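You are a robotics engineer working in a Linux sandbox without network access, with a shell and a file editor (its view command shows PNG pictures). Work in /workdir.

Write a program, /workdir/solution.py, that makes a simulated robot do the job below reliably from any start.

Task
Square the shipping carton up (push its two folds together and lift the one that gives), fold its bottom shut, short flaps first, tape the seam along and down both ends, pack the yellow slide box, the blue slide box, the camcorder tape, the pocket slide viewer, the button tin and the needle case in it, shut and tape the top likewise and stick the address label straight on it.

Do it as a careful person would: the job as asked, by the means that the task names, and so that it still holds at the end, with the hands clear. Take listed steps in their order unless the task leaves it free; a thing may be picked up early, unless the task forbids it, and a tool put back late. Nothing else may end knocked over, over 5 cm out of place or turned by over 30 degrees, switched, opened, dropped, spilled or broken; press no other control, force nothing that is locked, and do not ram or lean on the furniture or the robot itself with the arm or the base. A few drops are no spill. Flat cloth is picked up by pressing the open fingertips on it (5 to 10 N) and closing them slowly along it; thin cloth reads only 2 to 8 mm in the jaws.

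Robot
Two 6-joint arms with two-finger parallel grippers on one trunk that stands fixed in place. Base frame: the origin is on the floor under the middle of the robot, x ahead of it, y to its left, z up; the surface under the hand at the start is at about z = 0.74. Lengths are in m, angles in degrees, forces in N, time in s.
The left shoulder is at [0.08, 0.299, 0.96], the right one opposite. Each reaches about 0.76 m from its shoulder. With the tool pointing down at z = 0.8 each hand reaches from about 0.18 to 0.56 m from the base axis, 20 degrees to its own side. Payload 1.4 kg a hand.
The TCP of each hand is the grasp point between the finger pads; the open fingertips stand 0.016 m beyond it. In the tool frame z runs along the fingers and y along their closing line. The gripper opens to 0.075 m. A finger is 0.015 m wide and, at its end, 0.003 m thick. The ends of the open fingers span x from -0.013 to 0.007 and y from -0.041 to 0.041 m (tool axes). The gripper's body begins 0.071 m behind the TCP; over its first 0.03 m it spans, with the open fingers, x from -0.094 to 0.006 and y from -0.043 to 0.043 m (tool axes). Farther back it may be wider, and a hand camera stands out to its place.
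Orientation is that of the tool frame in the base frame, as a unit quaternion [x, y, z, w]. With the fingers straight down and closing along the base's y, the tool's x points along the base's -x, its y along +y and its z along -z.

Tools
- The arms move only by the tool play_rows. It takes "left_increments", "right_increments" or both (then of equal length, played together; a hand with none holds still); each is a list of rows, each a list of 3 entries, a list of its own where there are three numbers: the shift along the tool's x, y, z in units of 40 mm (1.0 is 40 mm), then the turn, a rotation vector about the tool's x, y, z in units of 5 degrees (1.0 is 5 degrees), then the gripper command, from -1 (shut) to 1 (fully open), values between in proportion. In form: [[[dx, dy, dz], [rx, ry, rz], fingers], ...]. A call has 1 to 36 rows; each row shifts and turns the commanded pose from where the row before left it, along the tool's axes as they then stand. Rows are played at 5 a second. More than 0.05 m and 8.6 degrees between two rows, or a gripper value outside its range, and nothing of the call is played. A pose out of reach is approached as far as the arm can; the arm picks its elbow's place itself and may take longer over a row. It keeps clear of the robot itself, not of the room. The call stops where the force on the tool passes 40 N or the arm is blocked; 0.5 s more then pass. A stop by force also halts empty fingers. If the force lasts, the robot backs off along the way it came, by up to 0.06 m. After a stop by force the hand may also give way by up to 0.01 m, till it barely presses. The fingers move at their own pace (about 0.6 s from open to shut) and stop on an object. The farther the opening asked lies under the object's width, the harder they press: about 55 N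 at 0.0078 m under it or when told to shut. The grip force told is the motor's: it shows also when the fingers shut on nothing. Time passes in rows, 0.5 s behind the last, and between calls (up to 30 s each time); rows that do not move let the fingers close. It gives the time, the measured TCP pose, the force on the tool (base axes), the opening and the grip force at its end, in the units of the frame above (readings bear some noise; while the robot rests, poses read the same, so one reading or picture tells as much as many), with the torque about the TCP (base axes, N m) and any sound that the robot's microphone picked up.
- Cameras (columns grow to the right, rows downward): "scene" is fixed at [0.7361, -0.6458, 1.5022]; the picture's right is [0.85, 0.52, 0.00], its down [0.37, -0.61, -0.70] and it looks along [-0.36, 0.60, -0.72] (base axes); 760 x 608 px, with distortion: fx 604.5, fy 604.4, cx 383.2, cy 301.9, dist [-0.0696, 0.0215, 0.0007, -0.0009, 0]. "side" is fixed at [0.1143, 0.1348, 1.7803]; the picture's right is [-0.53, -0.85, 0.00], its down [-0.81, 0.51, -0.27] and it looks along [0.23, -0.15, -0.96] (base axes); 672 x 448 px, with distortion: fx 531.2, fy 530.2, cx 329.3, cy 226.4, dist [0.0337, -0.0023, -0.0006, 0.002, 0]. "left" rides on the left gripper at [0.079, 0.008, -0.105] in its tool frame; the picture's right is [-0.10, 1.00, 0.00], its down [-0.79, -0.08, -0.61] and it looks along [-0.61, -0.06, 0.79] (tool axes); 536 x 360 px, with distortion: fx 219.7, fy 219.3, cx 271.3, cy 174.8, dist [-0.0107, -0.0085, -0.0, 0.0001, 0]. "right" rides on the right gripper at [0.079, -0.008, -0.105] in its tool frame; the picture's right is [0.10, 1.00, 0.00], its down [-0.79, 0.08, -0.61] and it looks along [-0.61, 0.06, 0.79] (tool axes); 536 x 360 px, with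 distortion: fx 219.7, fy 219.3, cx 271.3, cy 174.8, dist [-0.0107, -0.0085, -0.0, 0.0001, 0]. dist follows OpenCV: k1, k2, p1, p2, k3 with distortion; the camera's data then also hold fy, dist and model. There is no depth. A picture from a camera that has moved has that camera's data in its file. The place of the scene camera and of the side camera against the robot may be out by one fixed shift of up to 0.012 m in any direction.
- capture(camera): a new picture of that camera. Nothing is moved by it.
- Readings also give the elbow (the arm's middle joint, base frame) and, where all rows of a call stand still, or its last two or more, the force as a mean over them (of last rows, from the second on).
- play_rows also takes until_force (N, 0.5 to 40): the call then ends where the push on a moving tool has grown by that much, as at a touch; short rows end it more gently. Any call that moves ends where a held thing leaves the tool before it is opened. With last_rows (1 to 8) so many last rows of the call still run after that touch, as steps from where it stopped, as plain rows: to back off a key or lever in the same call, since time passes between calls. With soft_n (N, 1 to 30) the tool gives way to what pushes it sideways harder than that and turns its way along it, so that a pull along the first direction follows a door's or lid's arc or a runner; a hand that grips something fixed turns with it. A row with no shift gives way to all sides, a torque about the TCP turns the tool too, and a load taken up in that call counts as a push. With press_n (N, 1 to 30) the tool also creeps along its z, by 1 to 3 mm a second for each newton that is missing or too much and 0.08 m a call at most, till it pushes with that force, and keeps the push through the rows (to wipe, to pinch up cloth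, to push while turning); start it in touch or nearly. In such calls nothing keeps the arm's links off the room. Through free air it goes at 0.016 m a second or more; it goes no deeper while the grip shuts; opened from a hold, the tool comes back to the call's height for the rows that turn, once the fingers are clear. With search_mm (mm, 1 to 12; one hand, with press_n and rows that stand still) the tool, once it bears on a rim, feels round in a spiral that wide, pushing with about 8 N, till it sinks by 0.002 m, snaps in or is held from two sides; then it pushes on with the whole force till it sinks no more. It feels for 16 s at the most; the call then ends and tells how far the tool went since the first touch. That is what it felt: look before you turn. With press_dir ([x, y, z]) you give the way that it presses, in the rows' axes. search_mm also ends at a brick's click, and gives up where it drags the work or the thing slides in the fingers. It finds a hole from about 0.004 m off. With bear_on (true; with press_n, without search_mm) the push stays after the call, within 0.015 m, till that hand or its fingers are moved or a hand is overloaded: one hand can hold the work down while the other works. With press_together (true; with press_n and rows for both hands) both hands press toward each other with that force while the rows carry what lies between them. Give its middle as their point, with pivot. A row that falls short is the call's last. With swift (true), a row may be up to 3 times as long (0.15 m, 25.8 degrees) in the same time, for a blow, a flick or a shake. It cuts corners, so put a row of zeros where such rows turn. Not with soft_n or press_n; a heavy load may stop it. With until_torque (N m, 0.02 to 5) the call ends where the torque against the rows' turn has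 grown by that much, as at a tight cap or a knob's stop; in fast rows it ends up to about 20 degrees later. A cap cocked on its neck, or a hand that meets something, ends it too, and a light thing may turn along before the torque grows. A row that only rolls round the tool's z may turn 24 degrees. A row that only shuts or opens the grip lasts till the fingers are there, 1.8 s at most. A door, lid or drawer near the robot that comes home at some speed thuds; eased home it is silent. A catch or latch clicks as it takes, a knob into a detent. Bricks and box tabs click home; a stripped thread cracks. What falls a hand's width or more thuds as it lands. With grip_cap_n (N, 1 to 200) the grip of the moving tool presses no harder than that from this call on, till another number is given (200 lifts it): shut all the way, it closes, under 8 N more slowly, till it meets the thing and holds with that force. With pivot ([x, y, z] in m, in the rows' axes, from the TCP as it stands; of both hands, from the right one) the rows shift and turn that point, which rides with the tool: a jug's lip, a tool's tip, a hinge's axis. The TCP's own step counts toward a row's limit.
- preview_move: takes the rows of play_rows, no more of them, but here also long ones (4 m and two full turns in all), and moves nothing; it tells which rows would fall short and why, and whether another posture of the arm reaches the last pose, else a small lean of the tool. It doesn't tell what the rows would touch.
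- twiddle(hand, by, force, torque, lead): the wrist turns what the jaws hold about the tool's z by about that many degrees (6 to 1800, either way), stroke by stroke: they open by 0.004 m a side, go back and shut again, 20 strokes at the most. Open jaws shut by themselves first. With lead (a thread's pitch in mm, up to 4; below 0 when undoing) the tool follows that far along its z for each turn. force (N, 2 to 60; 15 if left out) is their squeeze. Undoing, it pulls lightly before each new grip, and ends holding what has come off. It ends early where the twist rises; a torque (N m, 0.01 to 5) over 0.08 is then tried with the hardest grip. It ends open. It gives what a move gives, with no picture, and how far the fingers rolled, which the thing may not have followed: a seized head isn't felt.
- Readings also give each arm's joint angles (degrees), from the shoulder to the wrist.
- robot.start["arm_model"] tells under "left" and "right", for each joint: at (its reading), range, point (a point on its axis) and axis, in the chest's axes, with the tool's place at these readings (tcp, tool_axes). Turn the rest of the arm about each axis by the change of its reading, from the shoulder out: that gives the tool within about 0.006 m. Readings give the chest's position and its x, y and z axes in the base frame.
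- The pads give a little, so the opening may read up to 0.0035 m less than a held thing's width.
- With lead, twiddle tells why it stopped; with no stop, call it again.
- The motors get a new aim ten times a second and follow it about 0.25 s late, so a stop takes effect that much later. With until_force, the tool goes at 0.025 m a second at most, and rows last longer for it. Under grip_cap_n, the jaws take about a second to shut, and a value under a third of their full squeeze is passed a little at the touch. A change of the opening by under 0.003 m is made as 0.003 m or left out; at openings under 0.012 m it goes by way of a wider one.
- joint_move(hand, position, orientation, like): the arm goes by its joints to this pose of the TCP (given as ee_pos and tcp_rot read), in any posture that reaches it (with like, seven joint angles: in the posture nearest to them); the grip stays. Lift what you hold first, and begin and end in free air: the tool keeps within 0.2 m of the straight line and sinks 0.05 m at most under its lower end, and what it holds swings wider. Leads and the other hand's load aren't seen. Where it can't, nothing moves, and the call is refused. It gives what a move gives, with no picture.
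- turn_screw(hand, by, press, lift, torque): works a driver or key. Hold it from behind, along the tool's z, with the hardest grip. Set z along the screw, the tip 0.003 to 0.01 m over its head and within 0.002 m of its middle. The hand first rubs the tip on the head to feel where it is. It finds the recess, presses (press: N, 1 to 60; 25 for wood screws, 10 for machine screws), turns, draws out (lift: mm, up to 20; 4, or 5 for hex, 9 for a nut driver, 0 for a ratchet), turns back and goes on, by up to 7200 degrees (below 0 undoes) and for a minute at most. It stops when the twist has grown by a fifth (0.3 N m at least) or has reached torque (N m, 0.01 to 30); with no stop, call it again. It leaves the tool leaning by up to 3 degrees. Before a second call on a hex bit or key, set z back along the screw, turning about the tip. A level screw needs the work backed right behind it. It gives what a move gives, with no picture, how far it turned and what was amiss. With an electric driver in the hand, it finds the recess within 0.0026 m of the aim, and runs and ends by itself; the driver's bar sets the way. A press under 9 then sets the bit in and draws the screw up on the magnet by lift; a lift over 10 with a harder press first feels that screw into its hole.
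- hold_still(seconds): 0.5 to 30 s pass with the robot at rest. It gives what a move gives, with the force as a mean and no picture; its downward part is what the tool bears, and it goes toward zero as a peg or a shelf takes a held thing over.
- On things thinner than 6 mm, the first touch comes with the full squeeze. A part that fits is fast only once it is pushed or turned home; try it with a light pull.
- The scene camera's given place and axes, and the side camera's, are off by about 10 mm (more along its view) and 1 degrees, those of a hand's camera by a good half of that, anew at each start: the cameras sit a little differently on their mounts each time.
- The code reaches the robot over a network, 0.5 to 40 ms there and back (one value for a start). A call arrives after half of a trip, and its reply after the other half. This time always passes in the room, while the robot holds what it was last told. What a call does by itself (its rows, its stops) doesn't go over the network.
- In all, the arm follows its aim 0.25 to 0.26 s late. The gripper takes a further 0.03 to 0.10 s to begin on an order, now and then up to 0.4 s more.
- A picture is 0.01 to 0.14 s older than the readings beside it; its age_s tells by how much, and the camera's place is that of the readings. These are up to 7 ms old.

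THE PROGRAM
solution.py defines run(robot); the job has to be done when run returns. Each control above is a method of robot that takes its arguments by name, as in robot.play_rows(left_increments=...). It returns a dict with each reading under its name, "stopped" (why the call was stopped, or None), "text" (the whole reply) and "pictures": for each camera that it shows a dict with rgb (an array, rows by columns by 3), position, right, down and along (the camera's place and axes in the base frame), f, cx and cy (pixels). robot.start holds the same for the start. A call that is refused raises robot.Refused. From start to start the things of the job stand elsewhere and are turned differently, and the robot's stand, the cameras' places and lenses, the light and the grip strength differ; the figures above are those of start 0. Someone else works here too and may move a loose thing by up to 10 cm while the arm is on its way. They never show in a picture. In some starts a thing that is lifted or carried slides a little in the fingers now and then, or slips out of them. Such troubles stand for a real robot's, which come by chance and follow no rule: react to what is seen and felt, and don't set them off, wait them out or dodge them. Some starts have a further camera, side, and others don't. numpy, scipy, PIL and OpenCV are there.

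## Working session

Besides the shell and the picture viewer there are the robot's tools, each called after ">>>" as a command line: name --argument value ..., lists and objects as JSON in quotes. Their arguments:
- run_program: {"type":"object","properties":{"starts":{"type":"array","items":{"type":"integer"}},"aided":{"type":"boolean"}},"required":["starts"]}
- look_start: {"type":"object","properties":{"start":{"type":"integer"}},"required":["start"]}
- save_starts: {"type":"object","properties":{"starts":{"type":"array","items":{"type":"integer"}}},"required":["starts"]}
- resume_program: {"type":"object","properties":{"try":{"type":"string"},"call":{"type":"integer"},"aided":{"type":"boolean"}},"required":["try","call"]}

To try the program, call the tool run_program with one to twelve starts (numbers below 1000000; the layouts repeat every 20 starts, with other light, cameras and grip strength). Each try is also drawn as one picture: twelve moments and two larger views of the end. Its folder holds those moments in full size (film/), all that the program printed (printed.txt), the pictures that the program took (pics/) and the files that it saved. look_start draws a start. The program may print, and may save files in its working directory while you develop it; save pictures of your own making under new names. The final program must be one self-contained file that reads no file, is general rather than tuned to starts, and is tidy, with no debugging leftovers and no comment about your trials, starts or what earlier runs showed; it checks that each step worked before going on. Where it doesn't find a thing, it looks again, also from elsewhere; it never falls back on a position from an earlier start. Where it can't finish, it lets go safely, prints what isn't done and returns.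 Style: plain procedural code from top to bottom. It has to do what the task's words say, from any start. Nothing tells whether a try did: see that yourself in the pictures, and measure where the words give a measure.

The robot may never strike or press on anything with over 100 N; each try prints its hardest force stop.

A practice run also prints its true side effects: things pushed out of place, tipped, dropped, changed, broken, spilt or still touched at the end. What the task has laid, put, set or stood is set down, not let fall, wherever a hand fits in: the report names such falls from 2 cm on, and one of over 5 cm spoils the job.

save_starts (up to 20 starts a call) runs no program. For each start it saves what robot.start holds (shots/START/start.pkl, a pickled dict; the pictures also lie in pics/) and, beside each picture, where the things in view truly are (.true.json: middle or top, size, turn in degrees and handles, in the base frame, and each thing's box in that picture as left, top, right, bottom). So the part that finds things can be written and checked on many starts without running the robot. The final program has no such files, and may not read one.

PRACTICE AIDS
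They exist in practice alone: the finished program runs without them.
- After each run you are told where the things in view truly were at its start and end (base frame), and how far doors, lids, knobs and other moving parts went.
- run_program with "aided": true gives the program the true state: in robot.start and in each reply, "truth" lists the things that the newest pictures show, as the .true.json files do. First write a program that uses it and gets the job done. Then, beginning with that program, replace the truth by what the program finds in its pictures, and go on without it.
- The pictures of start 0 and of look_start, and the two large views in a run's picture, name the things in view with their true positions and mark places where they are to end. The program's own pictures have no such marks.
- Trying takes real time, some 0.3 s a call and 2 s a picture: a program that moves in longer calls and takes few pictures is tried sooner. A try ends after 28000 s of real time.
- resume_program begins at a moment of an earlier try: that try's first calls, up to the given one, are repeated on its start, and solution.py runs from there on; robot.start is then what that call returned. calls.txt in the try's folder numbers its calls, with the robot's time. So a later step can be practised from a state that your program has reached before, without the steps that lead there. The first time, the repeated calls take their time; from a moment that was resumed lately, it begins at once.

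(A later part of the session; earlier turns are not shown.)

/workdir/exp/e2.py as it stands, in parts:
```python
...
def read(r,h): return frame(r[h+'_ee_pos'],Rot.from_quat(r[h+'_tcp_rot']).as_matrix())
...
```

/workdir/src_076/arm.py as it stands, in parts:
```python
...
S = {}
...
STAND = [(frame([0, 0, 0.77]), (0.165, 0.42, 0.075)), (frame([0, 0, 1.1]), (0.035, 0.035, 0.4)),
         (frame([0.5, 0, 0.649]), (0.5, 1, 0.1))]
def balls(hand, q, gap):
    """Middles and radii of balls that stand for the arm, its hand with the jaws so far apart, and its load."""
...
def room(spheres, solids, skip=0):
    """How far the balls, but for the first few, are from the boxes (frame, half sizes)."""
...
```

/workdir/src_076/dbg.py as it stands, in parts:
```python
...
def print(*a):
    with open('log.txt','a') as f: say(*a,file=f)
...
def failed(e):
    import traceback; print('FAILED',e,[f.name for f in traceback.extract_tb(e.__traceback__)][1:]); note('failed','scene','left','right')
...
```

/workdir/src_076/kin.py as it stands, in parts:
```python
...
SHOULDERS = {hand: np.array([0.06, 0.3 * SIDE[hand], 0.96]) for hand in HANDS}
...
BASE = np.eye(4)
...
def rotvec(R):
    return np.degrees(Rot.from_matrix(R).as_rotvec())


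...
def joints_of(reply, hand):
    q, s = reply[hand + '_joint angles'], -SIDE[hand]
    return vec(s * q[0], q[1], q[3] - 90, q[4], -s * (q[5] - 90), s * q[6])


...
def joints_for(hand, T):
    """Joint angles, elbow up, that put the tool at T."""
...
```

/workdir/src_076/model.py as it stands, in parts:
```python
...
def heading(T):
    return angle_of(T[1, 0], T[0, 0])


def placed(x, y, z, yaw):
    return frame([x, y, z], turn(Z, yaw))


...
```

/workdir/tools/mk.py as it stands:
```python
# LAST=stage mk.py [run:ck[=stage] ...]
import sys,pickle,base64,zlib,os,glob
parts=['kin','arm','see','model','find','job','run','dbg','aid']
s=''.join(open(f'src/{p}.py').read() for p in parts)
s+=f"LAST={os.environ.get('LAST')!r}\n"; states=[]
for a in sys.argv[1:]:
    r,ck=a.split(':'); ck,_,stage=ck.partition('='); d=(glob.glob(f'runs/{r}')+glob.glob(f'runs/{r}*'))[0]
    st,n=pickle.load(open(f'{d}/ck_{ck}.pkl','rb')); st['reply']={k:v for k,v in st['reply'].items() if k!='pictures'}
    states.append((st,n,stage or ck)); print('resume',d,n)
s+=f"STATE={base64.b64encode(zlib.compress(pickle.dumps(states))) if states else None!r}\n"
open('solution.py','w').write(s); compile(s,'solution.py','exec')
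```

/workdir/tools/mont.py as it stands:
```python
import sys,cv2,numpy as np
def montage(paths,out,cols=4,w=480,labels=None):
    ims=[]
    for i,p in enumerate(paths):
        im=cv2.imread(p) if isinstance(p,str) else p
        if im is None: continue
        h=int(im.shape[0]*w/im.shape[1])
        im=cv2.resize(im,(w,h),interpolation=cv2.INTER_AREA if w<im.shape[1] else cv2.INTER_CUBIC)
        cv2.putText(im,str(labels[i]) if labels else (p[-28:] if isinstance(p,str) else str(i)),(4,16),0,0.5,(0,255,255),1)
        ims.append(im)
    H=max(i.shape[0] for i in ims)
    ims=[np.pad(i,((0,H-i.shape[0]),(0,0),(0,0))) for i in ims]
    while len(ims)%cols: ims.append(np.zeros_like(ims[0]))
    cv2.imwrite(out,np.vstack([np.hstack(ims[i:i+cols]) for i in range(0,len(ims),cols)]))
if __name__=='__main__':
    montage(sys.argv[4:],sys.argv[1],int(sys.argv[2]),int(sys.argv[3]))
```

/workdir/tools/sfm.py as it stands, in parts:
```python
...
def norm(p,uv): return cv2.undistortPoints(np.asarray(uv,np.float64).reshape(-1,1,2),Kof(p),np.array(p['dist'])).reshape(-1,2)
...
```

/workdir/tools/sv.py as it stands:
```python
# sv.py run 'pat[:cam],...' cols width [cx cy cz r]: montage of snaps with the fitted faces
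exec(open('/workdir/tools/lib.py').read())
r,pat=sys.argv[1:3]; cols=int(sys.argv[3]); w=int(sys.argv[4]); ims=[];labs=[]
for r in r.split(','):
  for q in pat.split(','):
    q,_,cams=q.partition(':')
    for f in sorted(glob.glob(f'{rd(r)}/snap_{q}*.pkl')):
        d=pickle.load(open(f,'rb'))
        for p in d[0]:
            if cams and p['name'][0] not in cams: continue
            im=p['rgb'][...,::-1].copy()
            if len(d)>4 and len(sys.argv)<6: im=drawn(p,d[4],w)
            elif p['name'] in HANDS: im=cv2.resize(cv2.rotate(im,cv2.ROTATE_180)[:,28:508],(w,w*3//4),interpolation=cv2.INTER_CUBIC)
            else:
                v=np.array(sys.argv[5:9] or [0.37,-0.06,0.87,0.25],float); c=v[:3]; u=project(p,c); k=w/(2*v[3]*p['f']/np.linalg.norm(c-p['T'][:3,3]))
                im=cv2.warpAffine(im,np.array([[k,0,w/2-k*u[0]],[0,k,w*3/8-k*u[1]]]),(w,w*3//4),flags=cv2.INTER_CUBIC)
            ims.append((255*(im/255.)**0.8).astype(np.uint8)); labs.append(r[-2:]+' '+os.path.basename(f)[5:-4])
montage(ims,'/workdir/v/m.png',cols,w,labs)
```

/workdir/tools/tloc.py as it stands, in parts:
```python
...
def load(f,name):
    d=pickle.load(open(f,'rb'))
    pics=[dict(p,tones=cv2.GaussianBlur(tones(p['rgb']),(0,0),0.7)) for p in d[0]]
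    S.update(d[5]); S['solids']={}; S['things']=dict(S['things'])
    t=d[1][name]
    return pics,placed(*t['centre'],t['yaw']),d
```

```bash
cd /workdir && python3 - <<'EOF'
import cv2,numpy as np
d='runs/076_start4710/pics/'
L=['352_scene','359_scene','376_scene','387_scene','388_right','390_right','392_right','394_scene']
im=[cv2.putText(cv2.resize(cv2.imread(d+n+'.png'),(480,360)),n,(5,20),0,0.6,(0,255,0),2) for n in L]+[np.zeros((360,480,3),np.uint8)]
cv2.imwrite('v/m.png',np.vstack([np.hstack(im[i:i+3]) for i in (0,3,6)]))
EOF
grep -n capture runs/076_start4710/calls.txt | tail -14 | tr '\n' ';'
```

```text
292:292 386.7 s capture;306:306 400.9 s capture;307:307 400.9 s capture;321:321 429.3 s capture;322:322 429.3 s capture;328:328 438.9 s capture;329:329 439.0 s capture;345:345 457.6 s capture;346:346 457.6 s capture;356:356 467.2 s capture;357:357 467.3 s capture;359:359 471.9 s capture;361:361 473.7 s capture;363:363 475.3 s capture;
```

View /workdir/v/m.png

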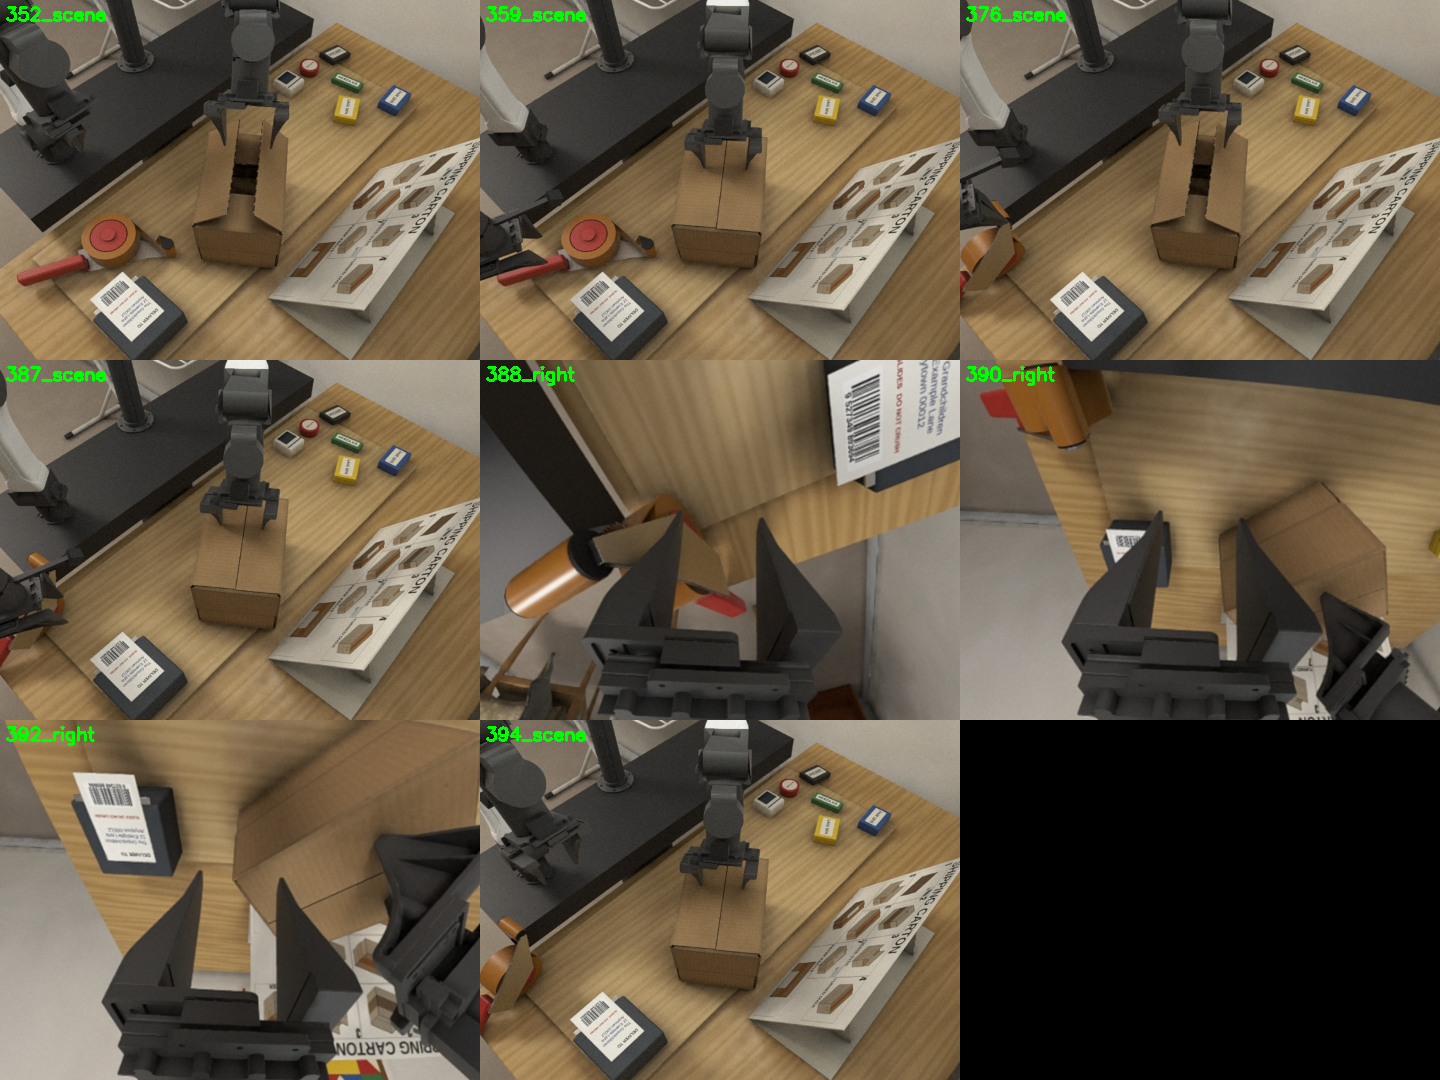

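```bash
cd /workdir && LAST=packed python3 tools/mk.py && cat tools/lg.sh && grep -l "left the tool" runs/0[67]*/log.txt | wc -l; for f in $(grep -l "left the tool" runs/0[67]*/log.txt); do d=$(dirname $f); awk -v d=$(basename $d) '/CHECK/{c=$2" "$3} /STOP.*left the tool/{print d, c, $0}' $f | cut -c1-150; done | grep -i right
```

```text
# lg.sh run from to [grep -v pattern]
awk "/CHECK $2 /,/CHECK $3 /" runs/$1/log.txt | grep -v -E "^sweep|^ +~|^    [a-zA-Z_]+[\(\[ ].*[\(=]|Traceback|^$|left the tool|${4:-ZZZ}" | sed 's/  */ /g; s/\[ /[/g; s/\. / /g; s/\.\]/]/g; s/File "solution.py", //; s/ [a-z]*f=-\?1\b//g; s/ [br]w=[0-9]*//g; s/\b0\.\([0-9]\)/.\1/g' | cut -c1-200 | awk '/^ (l |roll|TXT)/{printf " |%s",$0; next}{printf "\n%s",$0}' | sed 's/TXT [0-9]* heard://g; s/ roll \[[^]]*\]/ /g'; echo
61
067_start8 shorts 272   STOP 275 stopped in row 17 (right hand): the held thing left the tool; the commanded pose is now the measured one
069_start4 folded 308   STOP 2166 stopped in row 17 (right hand): the held thing left the tool; the commanded pose is now the measured one
070_start802 upright 644   STOP 657 stopped in row 3 (left hand): the held thing left the tool; the commanded pose is now the measured one
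070_start802 taped1 1027   STOP 1065 stopped in row 3 (right hand): the held thing left the tool; the commanded pose is now the measured one
071_start1511 taped2 1102   STOP 1131 stopped in row 2 (right hand): the held thing left the tool; the commanded pose is now the measured one
071_start1819 folded2 948   STOP 970 stopped in row 3 (right hand): the held thing left the tool; the commanded pose is now the measured one
074_start2101 label 916   STOP 926 stopped in row 3 (right hand): the held thing left the tool; the commanded pose is now the measured one
075_start2000 folded 395   STOP 417 stopped in row 3 (right hand): the held thing left the tool; the commanded pose is now the measured one
075_start3306 folded 318   STOP 334 stopped in row 3 (right hand): the held thing left the tool; the commanded pose is now the measured one
075_start3306 folded 318   STOP 361 stopped in row 3 (right hand): the held thing left the tool; the commanded pose is now the measured one
075_start3509 upright 559   STOP 575 stopped in row 8 (left hand): the held thing left the tool; the commanded pose is now the measured one
```

>>> run_program --starts '[4008,4313,4710]' --aided true

```text
start 4008: the program ran to its end; ended at 381 s after 307 calls; force stops 0; side effects: none; picture: runs/077_start4008/film.png
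truly, at the start (base frame, m): shipping carton middle [0.314, -0.102, 0.751], turned -91.0 degrees; yellow slide box middle [0.517, 0.117, 0.764], turned -166.0 degrees; shipping carton inside top [0.272, -0.101, 0.827], turned -91.0 degrees; blue slide box middle [0.434, 0.268, 0.761], turned -17.0 degrees; camcorder tape middle [0.327, 0.241, 0.758], turned 96.0 degrees; pocket slide viewer middle [0.238, 0.084, 0.766], turned -91.0 degrees; button tin middle [0.254, 0.169, 0.762], turned 1.0 degrees; needle case middle [0.334, 0.078, 0.759], turned 13.0 degrees; address label middle [0.409, -0.604, 0.824], turned -91.0 degrees; shipping carton back wall middle [0.311, -0.252, 0.76], turned to 178.0 degrees (shut 90.0, open 0.0); shipping carton back bottom flap middle [0.225, -0.25, 0.76], turned to 0.0 degrees (shut 90.0, open 0.0); packing board middle [0.342, -0.208, 0.744], turned -91.0 degrees; shipping carton front bottom flap middle [0.228, -0.101, 0.751], turned to 0.0 degrees (shut 90.0, open 0.0); shipping carton left wall middle [0.315, -0.067, 0.757], turned to 2.0 degrees (shut 90.0, open 0.0); shipping carton left bottom flap middle [0.232, -0.065, 0.757], turned to 0.0 degrees (shut 90.0, open 0.0); shipping carton right wall middle [0.311, -0.287, 0.753], turned to 2.0 degrees (shut 90.0, open 0.0)
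truly, at the end (base frame, m): shipping carton middle [0.283, -0.112, 0.873], turned -63.0 degrees; yellow slide box middle [0.517, 0.117, 0.764], turned -166.0 degrees; shipping carton inside top [0.351, -0.077, 0.915], turned -63.0 degrees; blue slide box middle [0.434, 0.269, 0.761], turned -16.0 degrees; camcorder tape middle [0.327, 0.241, 0.758], turned 96.0 degrees; pocket slide viewer middle [0.408, 0.158, 0.766], turned -91.0 degrees; button tin middle [0.254, 0.169, 0.762], turned 1.0 degrees; needle case middle [0.319, 0.11, 0.759], turned 12.0 degrees; address label middle [0.409, -0.604, 0.824], turned -91.0 degrees; shipping carton front bottom flap middle [0.283, -0.113, 0.959], turned to -0.9 degrees (shut 90.0, open 0.0); shipping carton right bottom flap middle [0.389, -0.148, 0.935], turned to 62.3 degrees (shut 90.0, open 0.0); shipping carton right wall middle [0.404, -0.178, 0.873], turned to 88.7 degrees (shut 90.0, open 0.0); red tape gun middle [0.263, -0.394, 0.778], turned 61.0 degrees; shipping carton back bottom flap middle [0.422, -0.044, 0.959], turned to -1.5 degrees (shut 90.0, open 0.0); shipping carton left bottom flap middle [0.316, -0.01, 0.933], turned to 66.0 degrees (shut 90.0, open 0.0); shipping carton right top flap middle [0.403, -0.177, 0.791], turned to 1.2 degrees (shut 90.0, open 0.0)
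truly, parts that move: shipping carton back wall turns from 90 (shut) to 0 (open) degrees: 178 at the start, 45 to 178 on the way, 91.3 at the end; shipping carton back bottom flap turns from 90 (shut) to 0 (open) degrees: 0 at the start, -3.8 to 0 on the way, -1.5 at the end; shipping carton front bottom flap turns from 90 (shut) to 0 (open) degrees: 0 at the start, -4.8 to 0.3 on the way, -0.9 at the end; shipping carton left wall turns from 90 (shut) to 0 (open) degrees: 2 at the start, 2 to 135 on the way, 88.7 at the end; shipping carton left bottom flap turns from 90 (shut) to 0 (open) degrees: 0 at the start, 0 to 112.1 on the way, 66 at the end; shipping carton right wall turns from 90 (shut) to 0 (open) degrees: 2 at the start, 2 to 135 on the way, 88.7 at the end; shipping carton right bottom flap turns from 90 (shut) to 0 (open) degrees: -0 at the start, -0 to 106 on the way, 62.3 at the end; shipping carton back top flap turns from 90 (shut) to 0 (open) degrees: 0 at the start, -1.1 to 0.5 on the way, -1.1 at the end
Stopped: something is in the way of the left arm. Not done: fold the bottom shut, tape the bottom, turn the carton over, pack the goods.

start 4313: the program ran to its end; ended at 628 s after 516 calls; force stops 0; side effects: none; picture: runs/077_start4313/film.png
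truly, at the start (base frame, m): shipping carton middle [0.306, 0.021, 0.751], turned -89.0 degrees; yellow slide box middle [0.526, 0.175, 0.762], turned -172.0 degrees; shipping carton inside top [0.264, 0.021, 0.827], turned -89.0 degrees; blue slide box middle [0.524, 0.275, 0.762], turned -27.0 degrees; camcorder tape middle [0.263, 0.179, 0.758], turned -16.0 degrees; pocket slide viewer middle [0.246, 0.38, 0.766], turned 45.0 degrees; button tin middle [0.307, 0.279, 0.762], turned -76.0 degrees; needle case middle [0.344, 0.36, 0.759], turned 149.0 degrees; address label middle [0.416, -0.478, 0.824], turned -89.0 degrees; shipping carton front bottom flap middle [0.219, 0.02, 0.751], turned to 0.0 degrees (shut 90.0, open 0.0); shipping carton left wall middle [0.305, 0.056, 0.757], turned to 2.0 degrees (shut 90.0, open 0.0); shipping carton left bottom flap middle [0.223, 0.056, 0.757], turned to 0.0 degrees (shut 90.0, open 0.0); shipping carton back wall middle [0.307, -0.129, 0.76], turned to 178.0 degrees (shut 90.0, open 0.0); shipping carton back bottom flap middle [0.221, -0.13, 0.76], turned to 0.0 degrees (shut 90.0, open 0.0); packing board middle [0.337, -0.083, 0.744], turned -89.0 degrees; shipping carton left top flap middle [0.388, 0.057, 0.757], turned to 0.0 degrees (shut 90.0, open 0.0)
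truly, at the end (base frame, m): shipping carton middle [0.388, -0.033, 0.799], turned -60.0 degrees; yellow slide box middle [0.407, 0.228, 0.764], turned -174.0 degrees; shipping carton inside top [0.322, -0.072, 0.757], turned -60.0 degrees; blue slide box middle [0.525, 0.275, 0.762], turned -27.0 degrees; camcorder tape middle [0.442, 0.349, 0.758], turned -17.0 degrees; pocket slide viewer middle [0.246, 0.382, 0.765], turned 45.0 degrees; button tin middle [0.307, 0.279, 0.762], turned -76.0 degrees; needle case middle [0.344, 0.36, 0.759], turned 149.0 degrees; address label middle [0.416, -0.478, 0.824], turned -89.0 degrees; shipping carton right top flap middle [0.379, -0.169, 0.881], turned to 1.3 degrees (shut 90.0, open 0.0); shipping carton back top flap middle [0.258, -0.114, 0.885], turned to 0.2 degrees (shut 90.0, open 0.0); red tape gun middle [0.265, -0.384, 0.778], turned 64.0 degrees; shipping carton right wall middle [0.38, -0.17, 0.799], turned to 88.5 degrees (shut 90.0, open 0.0); shipping carton left top flap middle [0.267, 0.022, 0.881], turned to 1.2 degrees (shut 90.0, open 0.0); shipping carton back wall middle [0.258, -0.114, 0.799], turned to 91.5 degrees (shut 90.0, open 0.0); shipping carton front top flap middle [0.389, -0.033, 0.885], turned to -1.3 degrees (shut 90.0, open 0.0)
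truly, parts that move: shipping carton front bottom flap turns from 90 (shut) to 0 (open) degrees: 0 at the start, -4.4 to 90.3 on the way, 90.2 at the end; shipping carton left wall turns from 90 (shut) to 0 (open) degrees: 2 at the start, 2 to 135 on the way, 88.5 at the end; shipping carton left bottom flap turns from 90 (shut) to 0 (open) degrees: 0 at the start, 0 to 114 on the way, 89.9 at the end; shipping carton back wall turns from 90 (shut) to 0 (open) degrees: 178 at the start, 45 to 178 on the way, 91.5 at the end; shipping carton back bottom flap turns from 90 (shut) to 0 (open) degrees: 0 at the start, -5.3 to 90.3 on the way, 90.3 at the end; shipping carton left top flap turns from 90 (shut) to 0 (open) degrees: 0 at the start, 0 to 2 on the way, 1.2 at the end; shipping carton right bottom flap turns from 90 (shut) to 0 (open) degrees: -0 at the start, -0 to 110.8 on the way, 89.9 at the end; shipping carton right wall turns from 90 (shut) to 0 (open) degrees: 2 at the start, 2 to 135 on the way, 88.5 at the end
Stopped: an arm keeps falling short of its way. Not done: pack the goods.

start 4710: the program ran to its end; ended at 791 s after 683 calls; force stops 0; side effects: none; picture: runs/077_start4710/film.png
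truly, at the start (base frame, m): shipping carton middle [0.308, 0.083, 0.751], turned -89.0 degrees; yellow slide box middle [0.495, -0.021, 0.764], turned -62.0 degrees; shipping carton inside top [0.266, 0.083, 0.827], turned -89.0 degrees; blue slide box middle [0.485, 0.115, 0.764], turned -86.0 degrees; camcorder tape middle [0.235, 0.454, 0.755], turned 84.0 degrees; pocket slide viewer middle [0.224, 0.267, 0.766], turned -89.0 degrees; button tin middle [0.223, 0.355, 0.762], turned -89.0 degrees; needle case middle [0.33, 0.381, 0.759], turned 10.0 degrees; address label middle [0.422, -0.415, 0.824], turned -89.0 degrees; shipping carton back bottom flap middle [0.224, -0.068, 0.76], turned to 0.0 degrees (shut 90.0, open 0.0); shipping carton back wall middle [0.31, -0.066, 0.76], turned to 178.0 degrees (shut 90.0, open 0.0); shipping carton right bottom flap middle [0.229, -0.103, 0.753], turned to -0.0 degrees (shut 90.0, open 0.0); shipping carton right wall middle [0.311, -0.102, 0.753], turned to 2.0 degrees (shut 90.0, open 0.0); packing board middle [0.34, -0.021, 0.744], turned -89.0 degrees; shipping carton front bottom flap middle [0.221, 0.082, 0.751], turned to 0.0 degrees (shut 90.0, open 0.0); shipping carton back top flap middle [0.397, -0.065, 0.76], turned to 0.0 degrees (shut 90.0, open 0.0)
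truly, at the end (base frame, m): shipping carton middle [0.389, -0.033, 0.799], turned -58.0 degrees; yellow slide box middle [0.352, -0.053, 0.77], turned -57.0 degrees; shipping carton inside top [0.324, -0.074, 0.757], turned -58.0 degrees; blue slide box middle [0.292, -0.088, 0.77], turned 122.0 degrees; camcorder tape middle [0.341, -0.06, 0.794], turned -57.0 degrees; pocket slide viewer middle [0.393, -0.113, 0.773], turned -60.0 degrees; button tin middle [0.331, -0.151, 0.769], turned 115.0 degrees; needle case middle [0.291, -0.092, 0.795], turned -58.0 degrees; address label middle [0.422, -0.415, 0.824], turned -89.0 degrees; shipping carton back top flap middle [0.259, -0.115, 0.885], turned to 0.1 degrees (shut 90.0, open 0.0); shipping carton right top flap middle [0.385, -0.17, 0.881], turned to -1.5 degrees (shut 90.0, open 0.0); red tape gun middle [0.266, -0.386, 0.778], turned 65.0 degrees; shipping carton left top flap middle [0.265, 0.019, 0.881], turned to 1.1 degrees (shut 90.0, open 0.0); shipping carton right wall middle [0.384, -0.169, 0.799], turned to 89.9 degrees (shut 90.0, open 0.0); shipping carton back wall middle [0.259, -0.116, 0.799], turned to 90.1 degrees (shut 90.0, open 0.0); shipping carton front top flap middle [0.39, -0.033, 0.885], turned to -1.3 degrees (shut 90.0, open 0.0)
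truly, parts that move: shipping carton back bottom flap turns from 90 (shut) to 0 (open) degrees: 0 at the start, -11.9 to 90.3 on the way, 90.2 at the end; shipping carton back wall turns from 90 (shut) to 0 (open) degrees: 178 at the start, 45 to 178 on the way, 90.1 at the end; shipping carton right bottom flap turns from 90 (shut) to 0 (open) degrees: -0 at the start, -0 to 107.5 on the way, 89.9 at the end; shipping carton right wall turns from 90 (shut) to 0 (open) degrees: 2 at the start, 2 to 135 on the way, 89.9 at the end; shipping carton front bottom flap turns from 90 (shut) to 0 (open) degrees: 0 at the start, -3.8 to 90.3 on the way, 90.2 at the end; shipping carton back top flap turns from 90 (shut) to 0 (open) degrees: 0 at the start, -3.1 to 0.5 on the way, 0.1 at the end; shipping carton left wall turns from 90 (shut) to 0 (open) degrees: 2 at the start, 2 to 135 on the way, 89.9 at the end; shipping carton left bottom flap turns from 90 (shut) to 0 (open) degrees: 0 at the start, 0 to 117.9 on the way, 89.9 at the end
```

```bash
cd /workdir && tail -14 runs/077_start4008/log.txt | cut -c1-260; echo ------; sh tools/lg.sh 077_start4313 upright ZZ | cut -c1-1500; echo -----; grep -n -B6 -A8 "left the tool" runs/077_start4710/log.txt | cut -c1-200 | head -60
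```

```text
left a56 r55 F5.5
      l [ 0.286 -0.032  0.951] e[ 2  2 -2] f[ 2 -4 -5] w0.0 r [ 0.311 -0.187  0.968] e[-3  1 -1] f[-1  3 -1] w2.5
left a75 r54 F5.5
      l [ 0.289 -0.04   0.935] e[-5  2  2] f[ 2 -4 -8] w0.0 r [ 0.312 -0.187  0.967] e[-1  1 -1] f[-1  2 -1] w2.5
47 left a109 r53 F5.5 [0.285, -0.112, 0.873] -63.0 90 bbf=-1 bw=92 fbf=-4 lbf=112 lw=88 rbf=62 rw=88
      l [ 0.293 -0.038  0.903] e[ -5   3 -10] f[ 0  0 -4] w0.0 r [ 0.312 -0.187  0.968] e[-2  1 -1] f[ 0  0 -1] w2.5
48 carton [ 0.345 -0.073  0.873] -61.9 by [4. 2. 1.] -1.2 th 89 [66. 65. -4. -2.] s0.66 vs truth [-8.  5. -0.] 1.0 tilt 0 bbf=-1 fbf=-4 lbf=66 lw=88 rbf=62 rtf=1 rw=88
  STOP 291 stopped in row 5 (left hand): the arm was blocked (forearm on something outside); the commanded pose is now the measured one
  STOP 293 stopped in row 1 (left hand): the arm was blocked; the commanded pose is now the measured one
  STOP 295 stopped in row 1 (left hand): the arm was blocked; the commanded pose is now the measured one
FAILED something is in the way of the left arm ['fold_shut', 'fold_shorts', 'take_flap', 'travel']
49 failed [0.283, -0.112, 0.873] -63.0 90 bbf=-1 fbf=-4 lbf=66 lw=88 rbf=62 rtf=1 rw=88
      l [0.222 0.016 1.049] e[ 1 -1  0] f[-1  2  1] w40.0 r [ 0.311 -0.187  0.968] e[0 0 0] f[0 0 0] w2.5
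  STOP 306 stopped in row 3 (left hand): the arm was blocked (forearm on something outside); the commanded pose is now the measured one
------

CHECK upright 480 t 596.8 wall 916
89 pocket slide viewer [.237 .391 .763] 47 [.68 .59] vs truth [-9 9 -2] 2 tilt 12 | TXT 485 left hand out of reach, approached as far as the arm can: row 1 (row 1: the arm would meet the robot's body; short by .004 m and .0 degrees) | TXT 486 left hand out of reach, approached as far as the arm can: row 1 (row 1: the arm would meet the robot's body; short by .014 m and .0 degrees) | TXT 487 left hand out of reach, approached as far as the arm can: row 1 (row 1: the arm would meet the robot's body; short by .022 m and .0 degrees) | TXT 488 left hand out of reach, approached as far as the arm can: row 1 (row 1: the arm would meet the robot's body; short by .03 m and .0 degrees) | TXT 489 left hand out of reach, approached as far as the arm can: row 1 (row 1: the arm would meet the robot's body; short by .038 m and .0 degrees) | TXT 490 left hand out of reach, approached as far as the arm can: row 1 (row 1: the arm would meet the robot's body; short by .046 m and .0 degrees) | TXT 491 left hand out of reach, approached as far as the arm can: row 1 (row 1: the arm would meet the robot's body; short by .026 m and .0 degrees) | TXT 492 left hand out of reach, approached as far as the arm can: row 1 (row 1: the arm would meet the robot's body; short by .026 m and .0 degrees) | TXT 493 left hand out of reach, approached as far as the arm can: row 1 (row 1: the arm would meet the robot's body; short by .026 m and .0 degrees) | TXT 494 left hand out of reach, approached as far as the a
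FAILED an arm keeps falling short of its way ['pack', 'persist', 'stow', 'pick_to_fit', 'pick', 'go', 'settle', 'move', 'play']
90 failed [.388, -.033, .799] -60.0 90 lw=88 | l [.239 .388 .803] e[-1 -1 13] f[0 0 1] w74.9 r [.276 -.301 1.056] e[0 0 0] f[0 0 0] w0.0 | TXT 507 left hand out of reach, approached as far as the arm can: row 1 (row 1: the arm would meet the robot's body; short by .008 m and 1.0 degrees) | TXT 508 left hand out of reach, approached as far as the arm can: row 1 (row 1: the arm would meet the robot's body; short by .003 m and .0 degrees)
-----
61-32 button tin [0.214 0.36  0.76 ] -10 [0.79 0.85]
62-33 yellow slide box [0.387 0.302 0.764] -60 [0.77 0.81]
63-34 blue slide box [0.439 0.435 0.763] -83 [0.88 0.76]
64-35 camcorder tape [0.223 0.458 0.756] 86 [0.81 0.69]
65-36 needle case [0.32  0.39  0.759] 11 [0.86 0.78]
66-37 carton [0.374 0.002 0.826] -84.8 by [-1.  0.  4.] 0.3 th 90 [ 2.  2.  1. -0.] s0.59 vs truth [ 3. 10. -2.] 2.2 tilt 0 bw=89 lw=90 rw=90
67:  STOP 214 stopped in row 7 (left hand): the held thing left the tool; the commanded pose is now the measured one
68-38 tipped [0.381, -0.002, 0.798] -88.0 24 bbf=-2 btf=-1 bw=91 lw=88 rw=88
69-      l [ 0.358 -0.007  0.982] e[-1  3 -4] f[1 0 0] w2.5 r [ 0.275 -0.3    1.053] e[0 0 0] f[0 0 0] w0.0
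70-39 tape gun [ 0.364 -0.262  0.779] 7 [0.78 0.8 ] vs truth [11. 12.  1.] 1 tilt 0
71-40 carton [ 0.345 -0.016  0.873] -61.5 by [-5.  6. -0.] 0.5 th 89 [ 0.  0. -1. -2.] s0.52 vs truth [ 2.  9. -0.] 1.9 tilt 0 bw=94 lw=85
72-CHECK stood 247 t 306.0 wall 384
73-41 carton [ 0.35  -0.018  0.873] -62.2 by [ 5. -2.  3.] -0.7 th 87 [-2.  3. -3.  2.] s0.60 vs truth [ 8.  6. -0.] 1.2 tilt 0 lw=85
74-take
75-      l [ 0.261 -0.009  0.977] e[ 1  0 -1] f[0 0 0] w2.5 r [ 0.384 -0.27   0.859] e[1 1 1] f[-1 -1  2] w49.7
--
218-      l [0.353 0.052 0.918] e[-7  2  0] f[-1 -6  3] w0.0 r [ 0.383 -0.176  0.925] e[3 5 7] f[ 1  9 -1] w0.0
219-83 hung [0.389, -0.072, 0.904] -84.0 180 fbf=90 lbf=90 ltf=1 lw=89 rbf=90 rtf=1 rw=89
220-      l [0.376 0.053 0.882] e[-4  2  6] f[ 0 -7  2] w0.0 r [ 0.406 -0.175  0.888] e[ 6  6 12] f[ 0  8 -1] w0.0
221-84 carton [ 0.444 -0.102  0.873] -43.1 by [15. -3.  4.] 6.9 th 94 [88. 89. 91. 89.] s0.22 vs truth [ 52. -26.  45.] 41.2 tilt 92 ftf=1 lbf=90 ltf=1 lw=89 rbf=90 rtf=1 rw=89
222-85 carton [ 0.4   -0.061  0.824] -82.4 by [-2.  3.  4.] 2.6 th 90 [ 1. -2.  1. -1.] s0.51  
223-86 carton [ 0.394 -0.061  0.824] -82.1 by [-5.  0.  4.] 0.3 th 90 [2. 1. 5. 0.] s0.58 vs truth [ 6. 11. -4.] 2.2 tilt 0 fbf=90 ftf=1 ltf=1 lw=89 rtf=1 rw=89
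224:  STOP 489 stopped in row 4 (left hand): the held thing left the tool; the commanded pose is now the measured one
225-87 tipped [0.444, -0.069, 0.911] -84.0 154 fbf=90 ltf=1 lw=89 rbf=90 rtf=1 rw=89
226-      l [ 0.376 -0.075  0.948] e[-2  0 -3] f[ 2 -2  0] w2.5 r [ 0.276 -0.299  1.056] e[0 0 0] f[0 0 0] w0.0
227-88 carton [ 0.327 -0.064  0.799] -57.9 by [2. 1. 1.] 0.1 th 90 [ 1.  4. -2.  1.] s0.62 vs truth [ 9.  6. -0.] 1.7 tilt 0 fbf=90 ftf=-1 ltf=1 lw=89 rtf=1
228-CHECK upright 500 t 599.1 wall 949
229-89 pocket slide viewer [0.218 0.267 0.764] -87 [0.79 0.7 ] vs truth [-6. -0. -2.] 2 tilt 0
230-90 pick [0.384, -0.032, 0.799] -60.0 90 lbf=89 ltf=1 lw=89 rtf=1
231-      l [0.221 0.263 0.762] e[ 3 -1  3] f[ 0 -2 -5] w65.2 r [ 0.276 -0.299  1.056] e[0 0 0] f[0 0 0] w0.0
232-91 carton [ 0.325 -0.063  0.799] -57.5 by [-2.  1.  0.] 0.4 th 90 [-2.  1. -0.  0.] s0.60 vs truth [ 7.  8. -0.] 2.2 tilt 0 bw=90 ftf=-1 ltf=1 rbf=89 rtf=1 rw=89
```

```bash
cd /workdir && cat tools/lib.py | head -30; cat > /tmp/a.py <<'EOF'
exec(open('/workdir/tools/lib.py').read())
import glob,pickle
np.set_printoptions(precision=3,suppress=True,linewidth=200)
for run,ck in (('077_start4008','stood'),('077_start4313','upright')):
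    st,n=pickle.load(open(f'runs/{run}/ck_{ck}.pkl','rb')); BASE[:]=st['base']; S.update(st)
    out,T,P,rep_=pickle.load(open(glob.glob(f'runs/{run}/snap_*failed.pkl')[0],'rb'))
    print(run,'middle',S['middle'],'label head',heading(S['things']['address label']),'offset',S['offset']['left'],'BASE',BASE[:3,3],rotvec(BASE[:3,:3]))
    q=joints_for('left',P['left']); print('q',q,'read',joints_of(rep_,'left'),'elbow',rep_['left_elbow'])
    B=balls('left',q,rep_['left_width']); yaw=np.clip(heading(S['things']['address label']),-5,5)
    for nm,sol in (('wall',S['solids']['wall']),('stand',(placed(0,0,0.77,yaw),STAND[0][1]))):
        g=[room((B[0][i:i+1],B[1][i:i+1]),[sol]) for i in range(len(B[1]))]; i=np.argsort(g)[:3]; print(nm,i,np.array(g)[i],B[0][i])
    post=np.linalg.norm((B[0]-SHOULDERS['left'])[:,:2],axis=1)-B[1]; print('post',post[:-14].argmin(),post[:-14].min())
    b0=BASE.copy(); BASE[:]=np.eye(4); B=balls('left',joints_of(rep_,'left'),rep_['left_width'])
    g=[room((B[0][i:i+1],B[1][i:i+1]),[STAND[0]]) for i in range(len(B[1]))]; i=np.argsort(g)[:3]; print('stand by reading',i,np.array(g)[i],B[0][i])
    post=np.linalg.norm((B[0]-SHOULDERS['left'])[:,:2],axis=1)-B[1]; print('post',post[:-14].argmin(),post[:-14].min())
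    print(P['left'])
EOF
python3 /tmp/a.py; grep -l "meet the robot" runs/0[67]*/log.txt; python3 tools/sv.py 077_start4313 '090:slr' 3 480
```

```text
import sys,pickle,glob,os,json
sys.path.insert(0,'/workdir/tools')
from mont import montage
for _p in ['kin','arm','see','model','find','job','run']:
    if os.path.exists(f'/workdir/src/{_p}.py'): exec(compile(open(f'/workdir/src/{_p}.py').read(),_p+'.py','exec'))
np.set_printoptions(precision=3,suppress=True,linewidth=200)
def rd(r): return (glob.glob(f'/workdir/runs/{r}')+glob.glob(f'/workdir/runs/{r}*'))[0]
def snaps(r,pat='*'): return [pickle.load(open(f,'rb')) for f in sorted(glob.glob(f'{rd(r)}/snap_{pat}.pkl'))]
def plan(p,x0,x1,y0,y1,z,step,tick=0.02,T=np.eye(4)):
    im=sample(p,apply(T,grid(x0,x1,y0,y1,z,step)))[...,::-1].copy()
    for x in np.arange(np.ceil(x0/tick)*tick,x1,tick):
        cv2.putText(im,'%d'%round(x*1000),(0,int((x1-x)/step)+4),0,0.4,(255,0,0),1)
        for y in np.arange(np.ceil(y0/tick)*tick,y1,tick):
            cv2.circle(im,(int(round((y1-y)/step)),int(round((x1-x)/step))),1,(255,255,0),-1)
    for y in np.arange(np.ceil(y0/tick)*tick,y1,tick): cv2.putText(im,'%d'%round(y*1000),(int((y1-y)/step)-12,10),0,0.4,(255,0,0),1)
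    return im
def survey_of(r):
    st,n=pickle.load(open(rd(r)+'/ck_cal.pkl','rb')); S.update(st); S.setdefault('things',{})
    pics=pickle.load(open(rd(r)+'/survey.pkl','rb'))
    if isinstance(pics,tuple):
        pics=pics[0]; S['mount'].update(S['fixed'])
        for p in pics: p['joints']={h:p['q'] if h==p['name'] else joints_for(h,PARK[h]) for h in HANDS}; p['gaps']=dict.fromkeys(HANDS,0.075)
    return pics
def tri(obs):
    H=np.zeros((3,3)); g=np.zeros(3)
    for p,uv in obs:
        r=p['T'][:3,:3]@bearings(p,uv)[0]; A=np.eye(3)-np.outer(r,r); H+=A; g+=A@p['T'][:3,3]
    return np.linalg.solve(H,g)
def cloud(pics):
    F=[features(p,S['free'].get(p['name'],np.full(p['rgb'].shape[:2],255,np.uint8))) for p in pics]; out=[]
077_start4008 middle -0.10081181731400661 label head 0.5219537674981073 offset [ 1.562 -0.356  0.264  2.451 -1.16  -0.994] BASE [ 0.013  0.003 -0.005] [ 0.204 -0.987  0.   ]
q [-57.864 -31.697  42.601  15.573  -3.128   0.005] read [-59.4 -31.7  42.   12.7  -2.    1. ] elbow [-0.0, 0.4021, 1.185]
wall [25 35 26] [0.012 0.036 0.048] [[-0.011  0.399  1.181]
 [ 0.005  0.376  1.136]
 [ 0.012  0.363  1.183]]
stand [32 21 33] [0.119 0.161 0.163] [[0.051 0.306 1.002]
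 [0.163 0.136 1.027]
 [0.036 0.329 1.046]]
post 21 0.17260932221828046
stand by reading [32 33 21] [0.122 0.167 0.17 ] [[0.056 0.307 1.005]
 [0.042 0.331 1.05 ]
 [0.172 0.127 1.036]]
post 21 0.1844562120075542
[[-0.222  0.872  0.437  0.222]
 [ 0.381  0.49  -0.784  0.016]
 [-0.898 -0.007 -0.441  1.049]
 [ 0.     0.     0.     1.   ]]
077_start4313 middle 0.029652158925560685 label head 3.0790647027347418 offset [ 1.758 -0.606 -0.043  0.653 -0.763  2.74 ] BASE [ 0.008  0.003 -0.005] [ 0.251 -0.639  0.   ]
q [ 46.884  -3.293  60.131  33.771 -35.701  90.589] read [ 45.3  -3.   59.9  33.1 -35.2  87.9] elbow [0.064, 0.3038, 1.224]
wall [37 21 38] [0.061 0.07  0.08 ] [[0.227 0.48  0.976]
 [0.144 0.489 0.858]
 [0.21  0.462 1.013]]
stand [ 6 12 21] [0.022 0.04  0.041] [[0.179 0.376 0.861]
 [0.18  0.402 0.891]
 [0.144 0.489 0.858]]
post 6 0.1261565877130743
stand by reading [6 4 8] [0.011 0.026 0.033] [[0.184 0.374 0.863]
 [0.203 0.366 0.839]
 [0.204 0.36  0.871]]
post 6 0.1290890380584817
[[-0.583  0.69   0.429  0.232]
 [ 0.561  0.724 -0.402  0.394]
 [-0.588  0.006 -0.809  0.816]
 [ 0.     0.     0.     1.   ]]
runs/066_start14/log.txt
runs/066_start8/log.txt
runs/067_start14/log.txt
runs/069_start13/log.txt
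runs/069_start17/log.txt
runs/069_start4/log.txt
runs/071_start1201/log.txt
runs/071_start412/log.txt
runs/071_start720/log.txt
runs/077_start4313/log.txt
```

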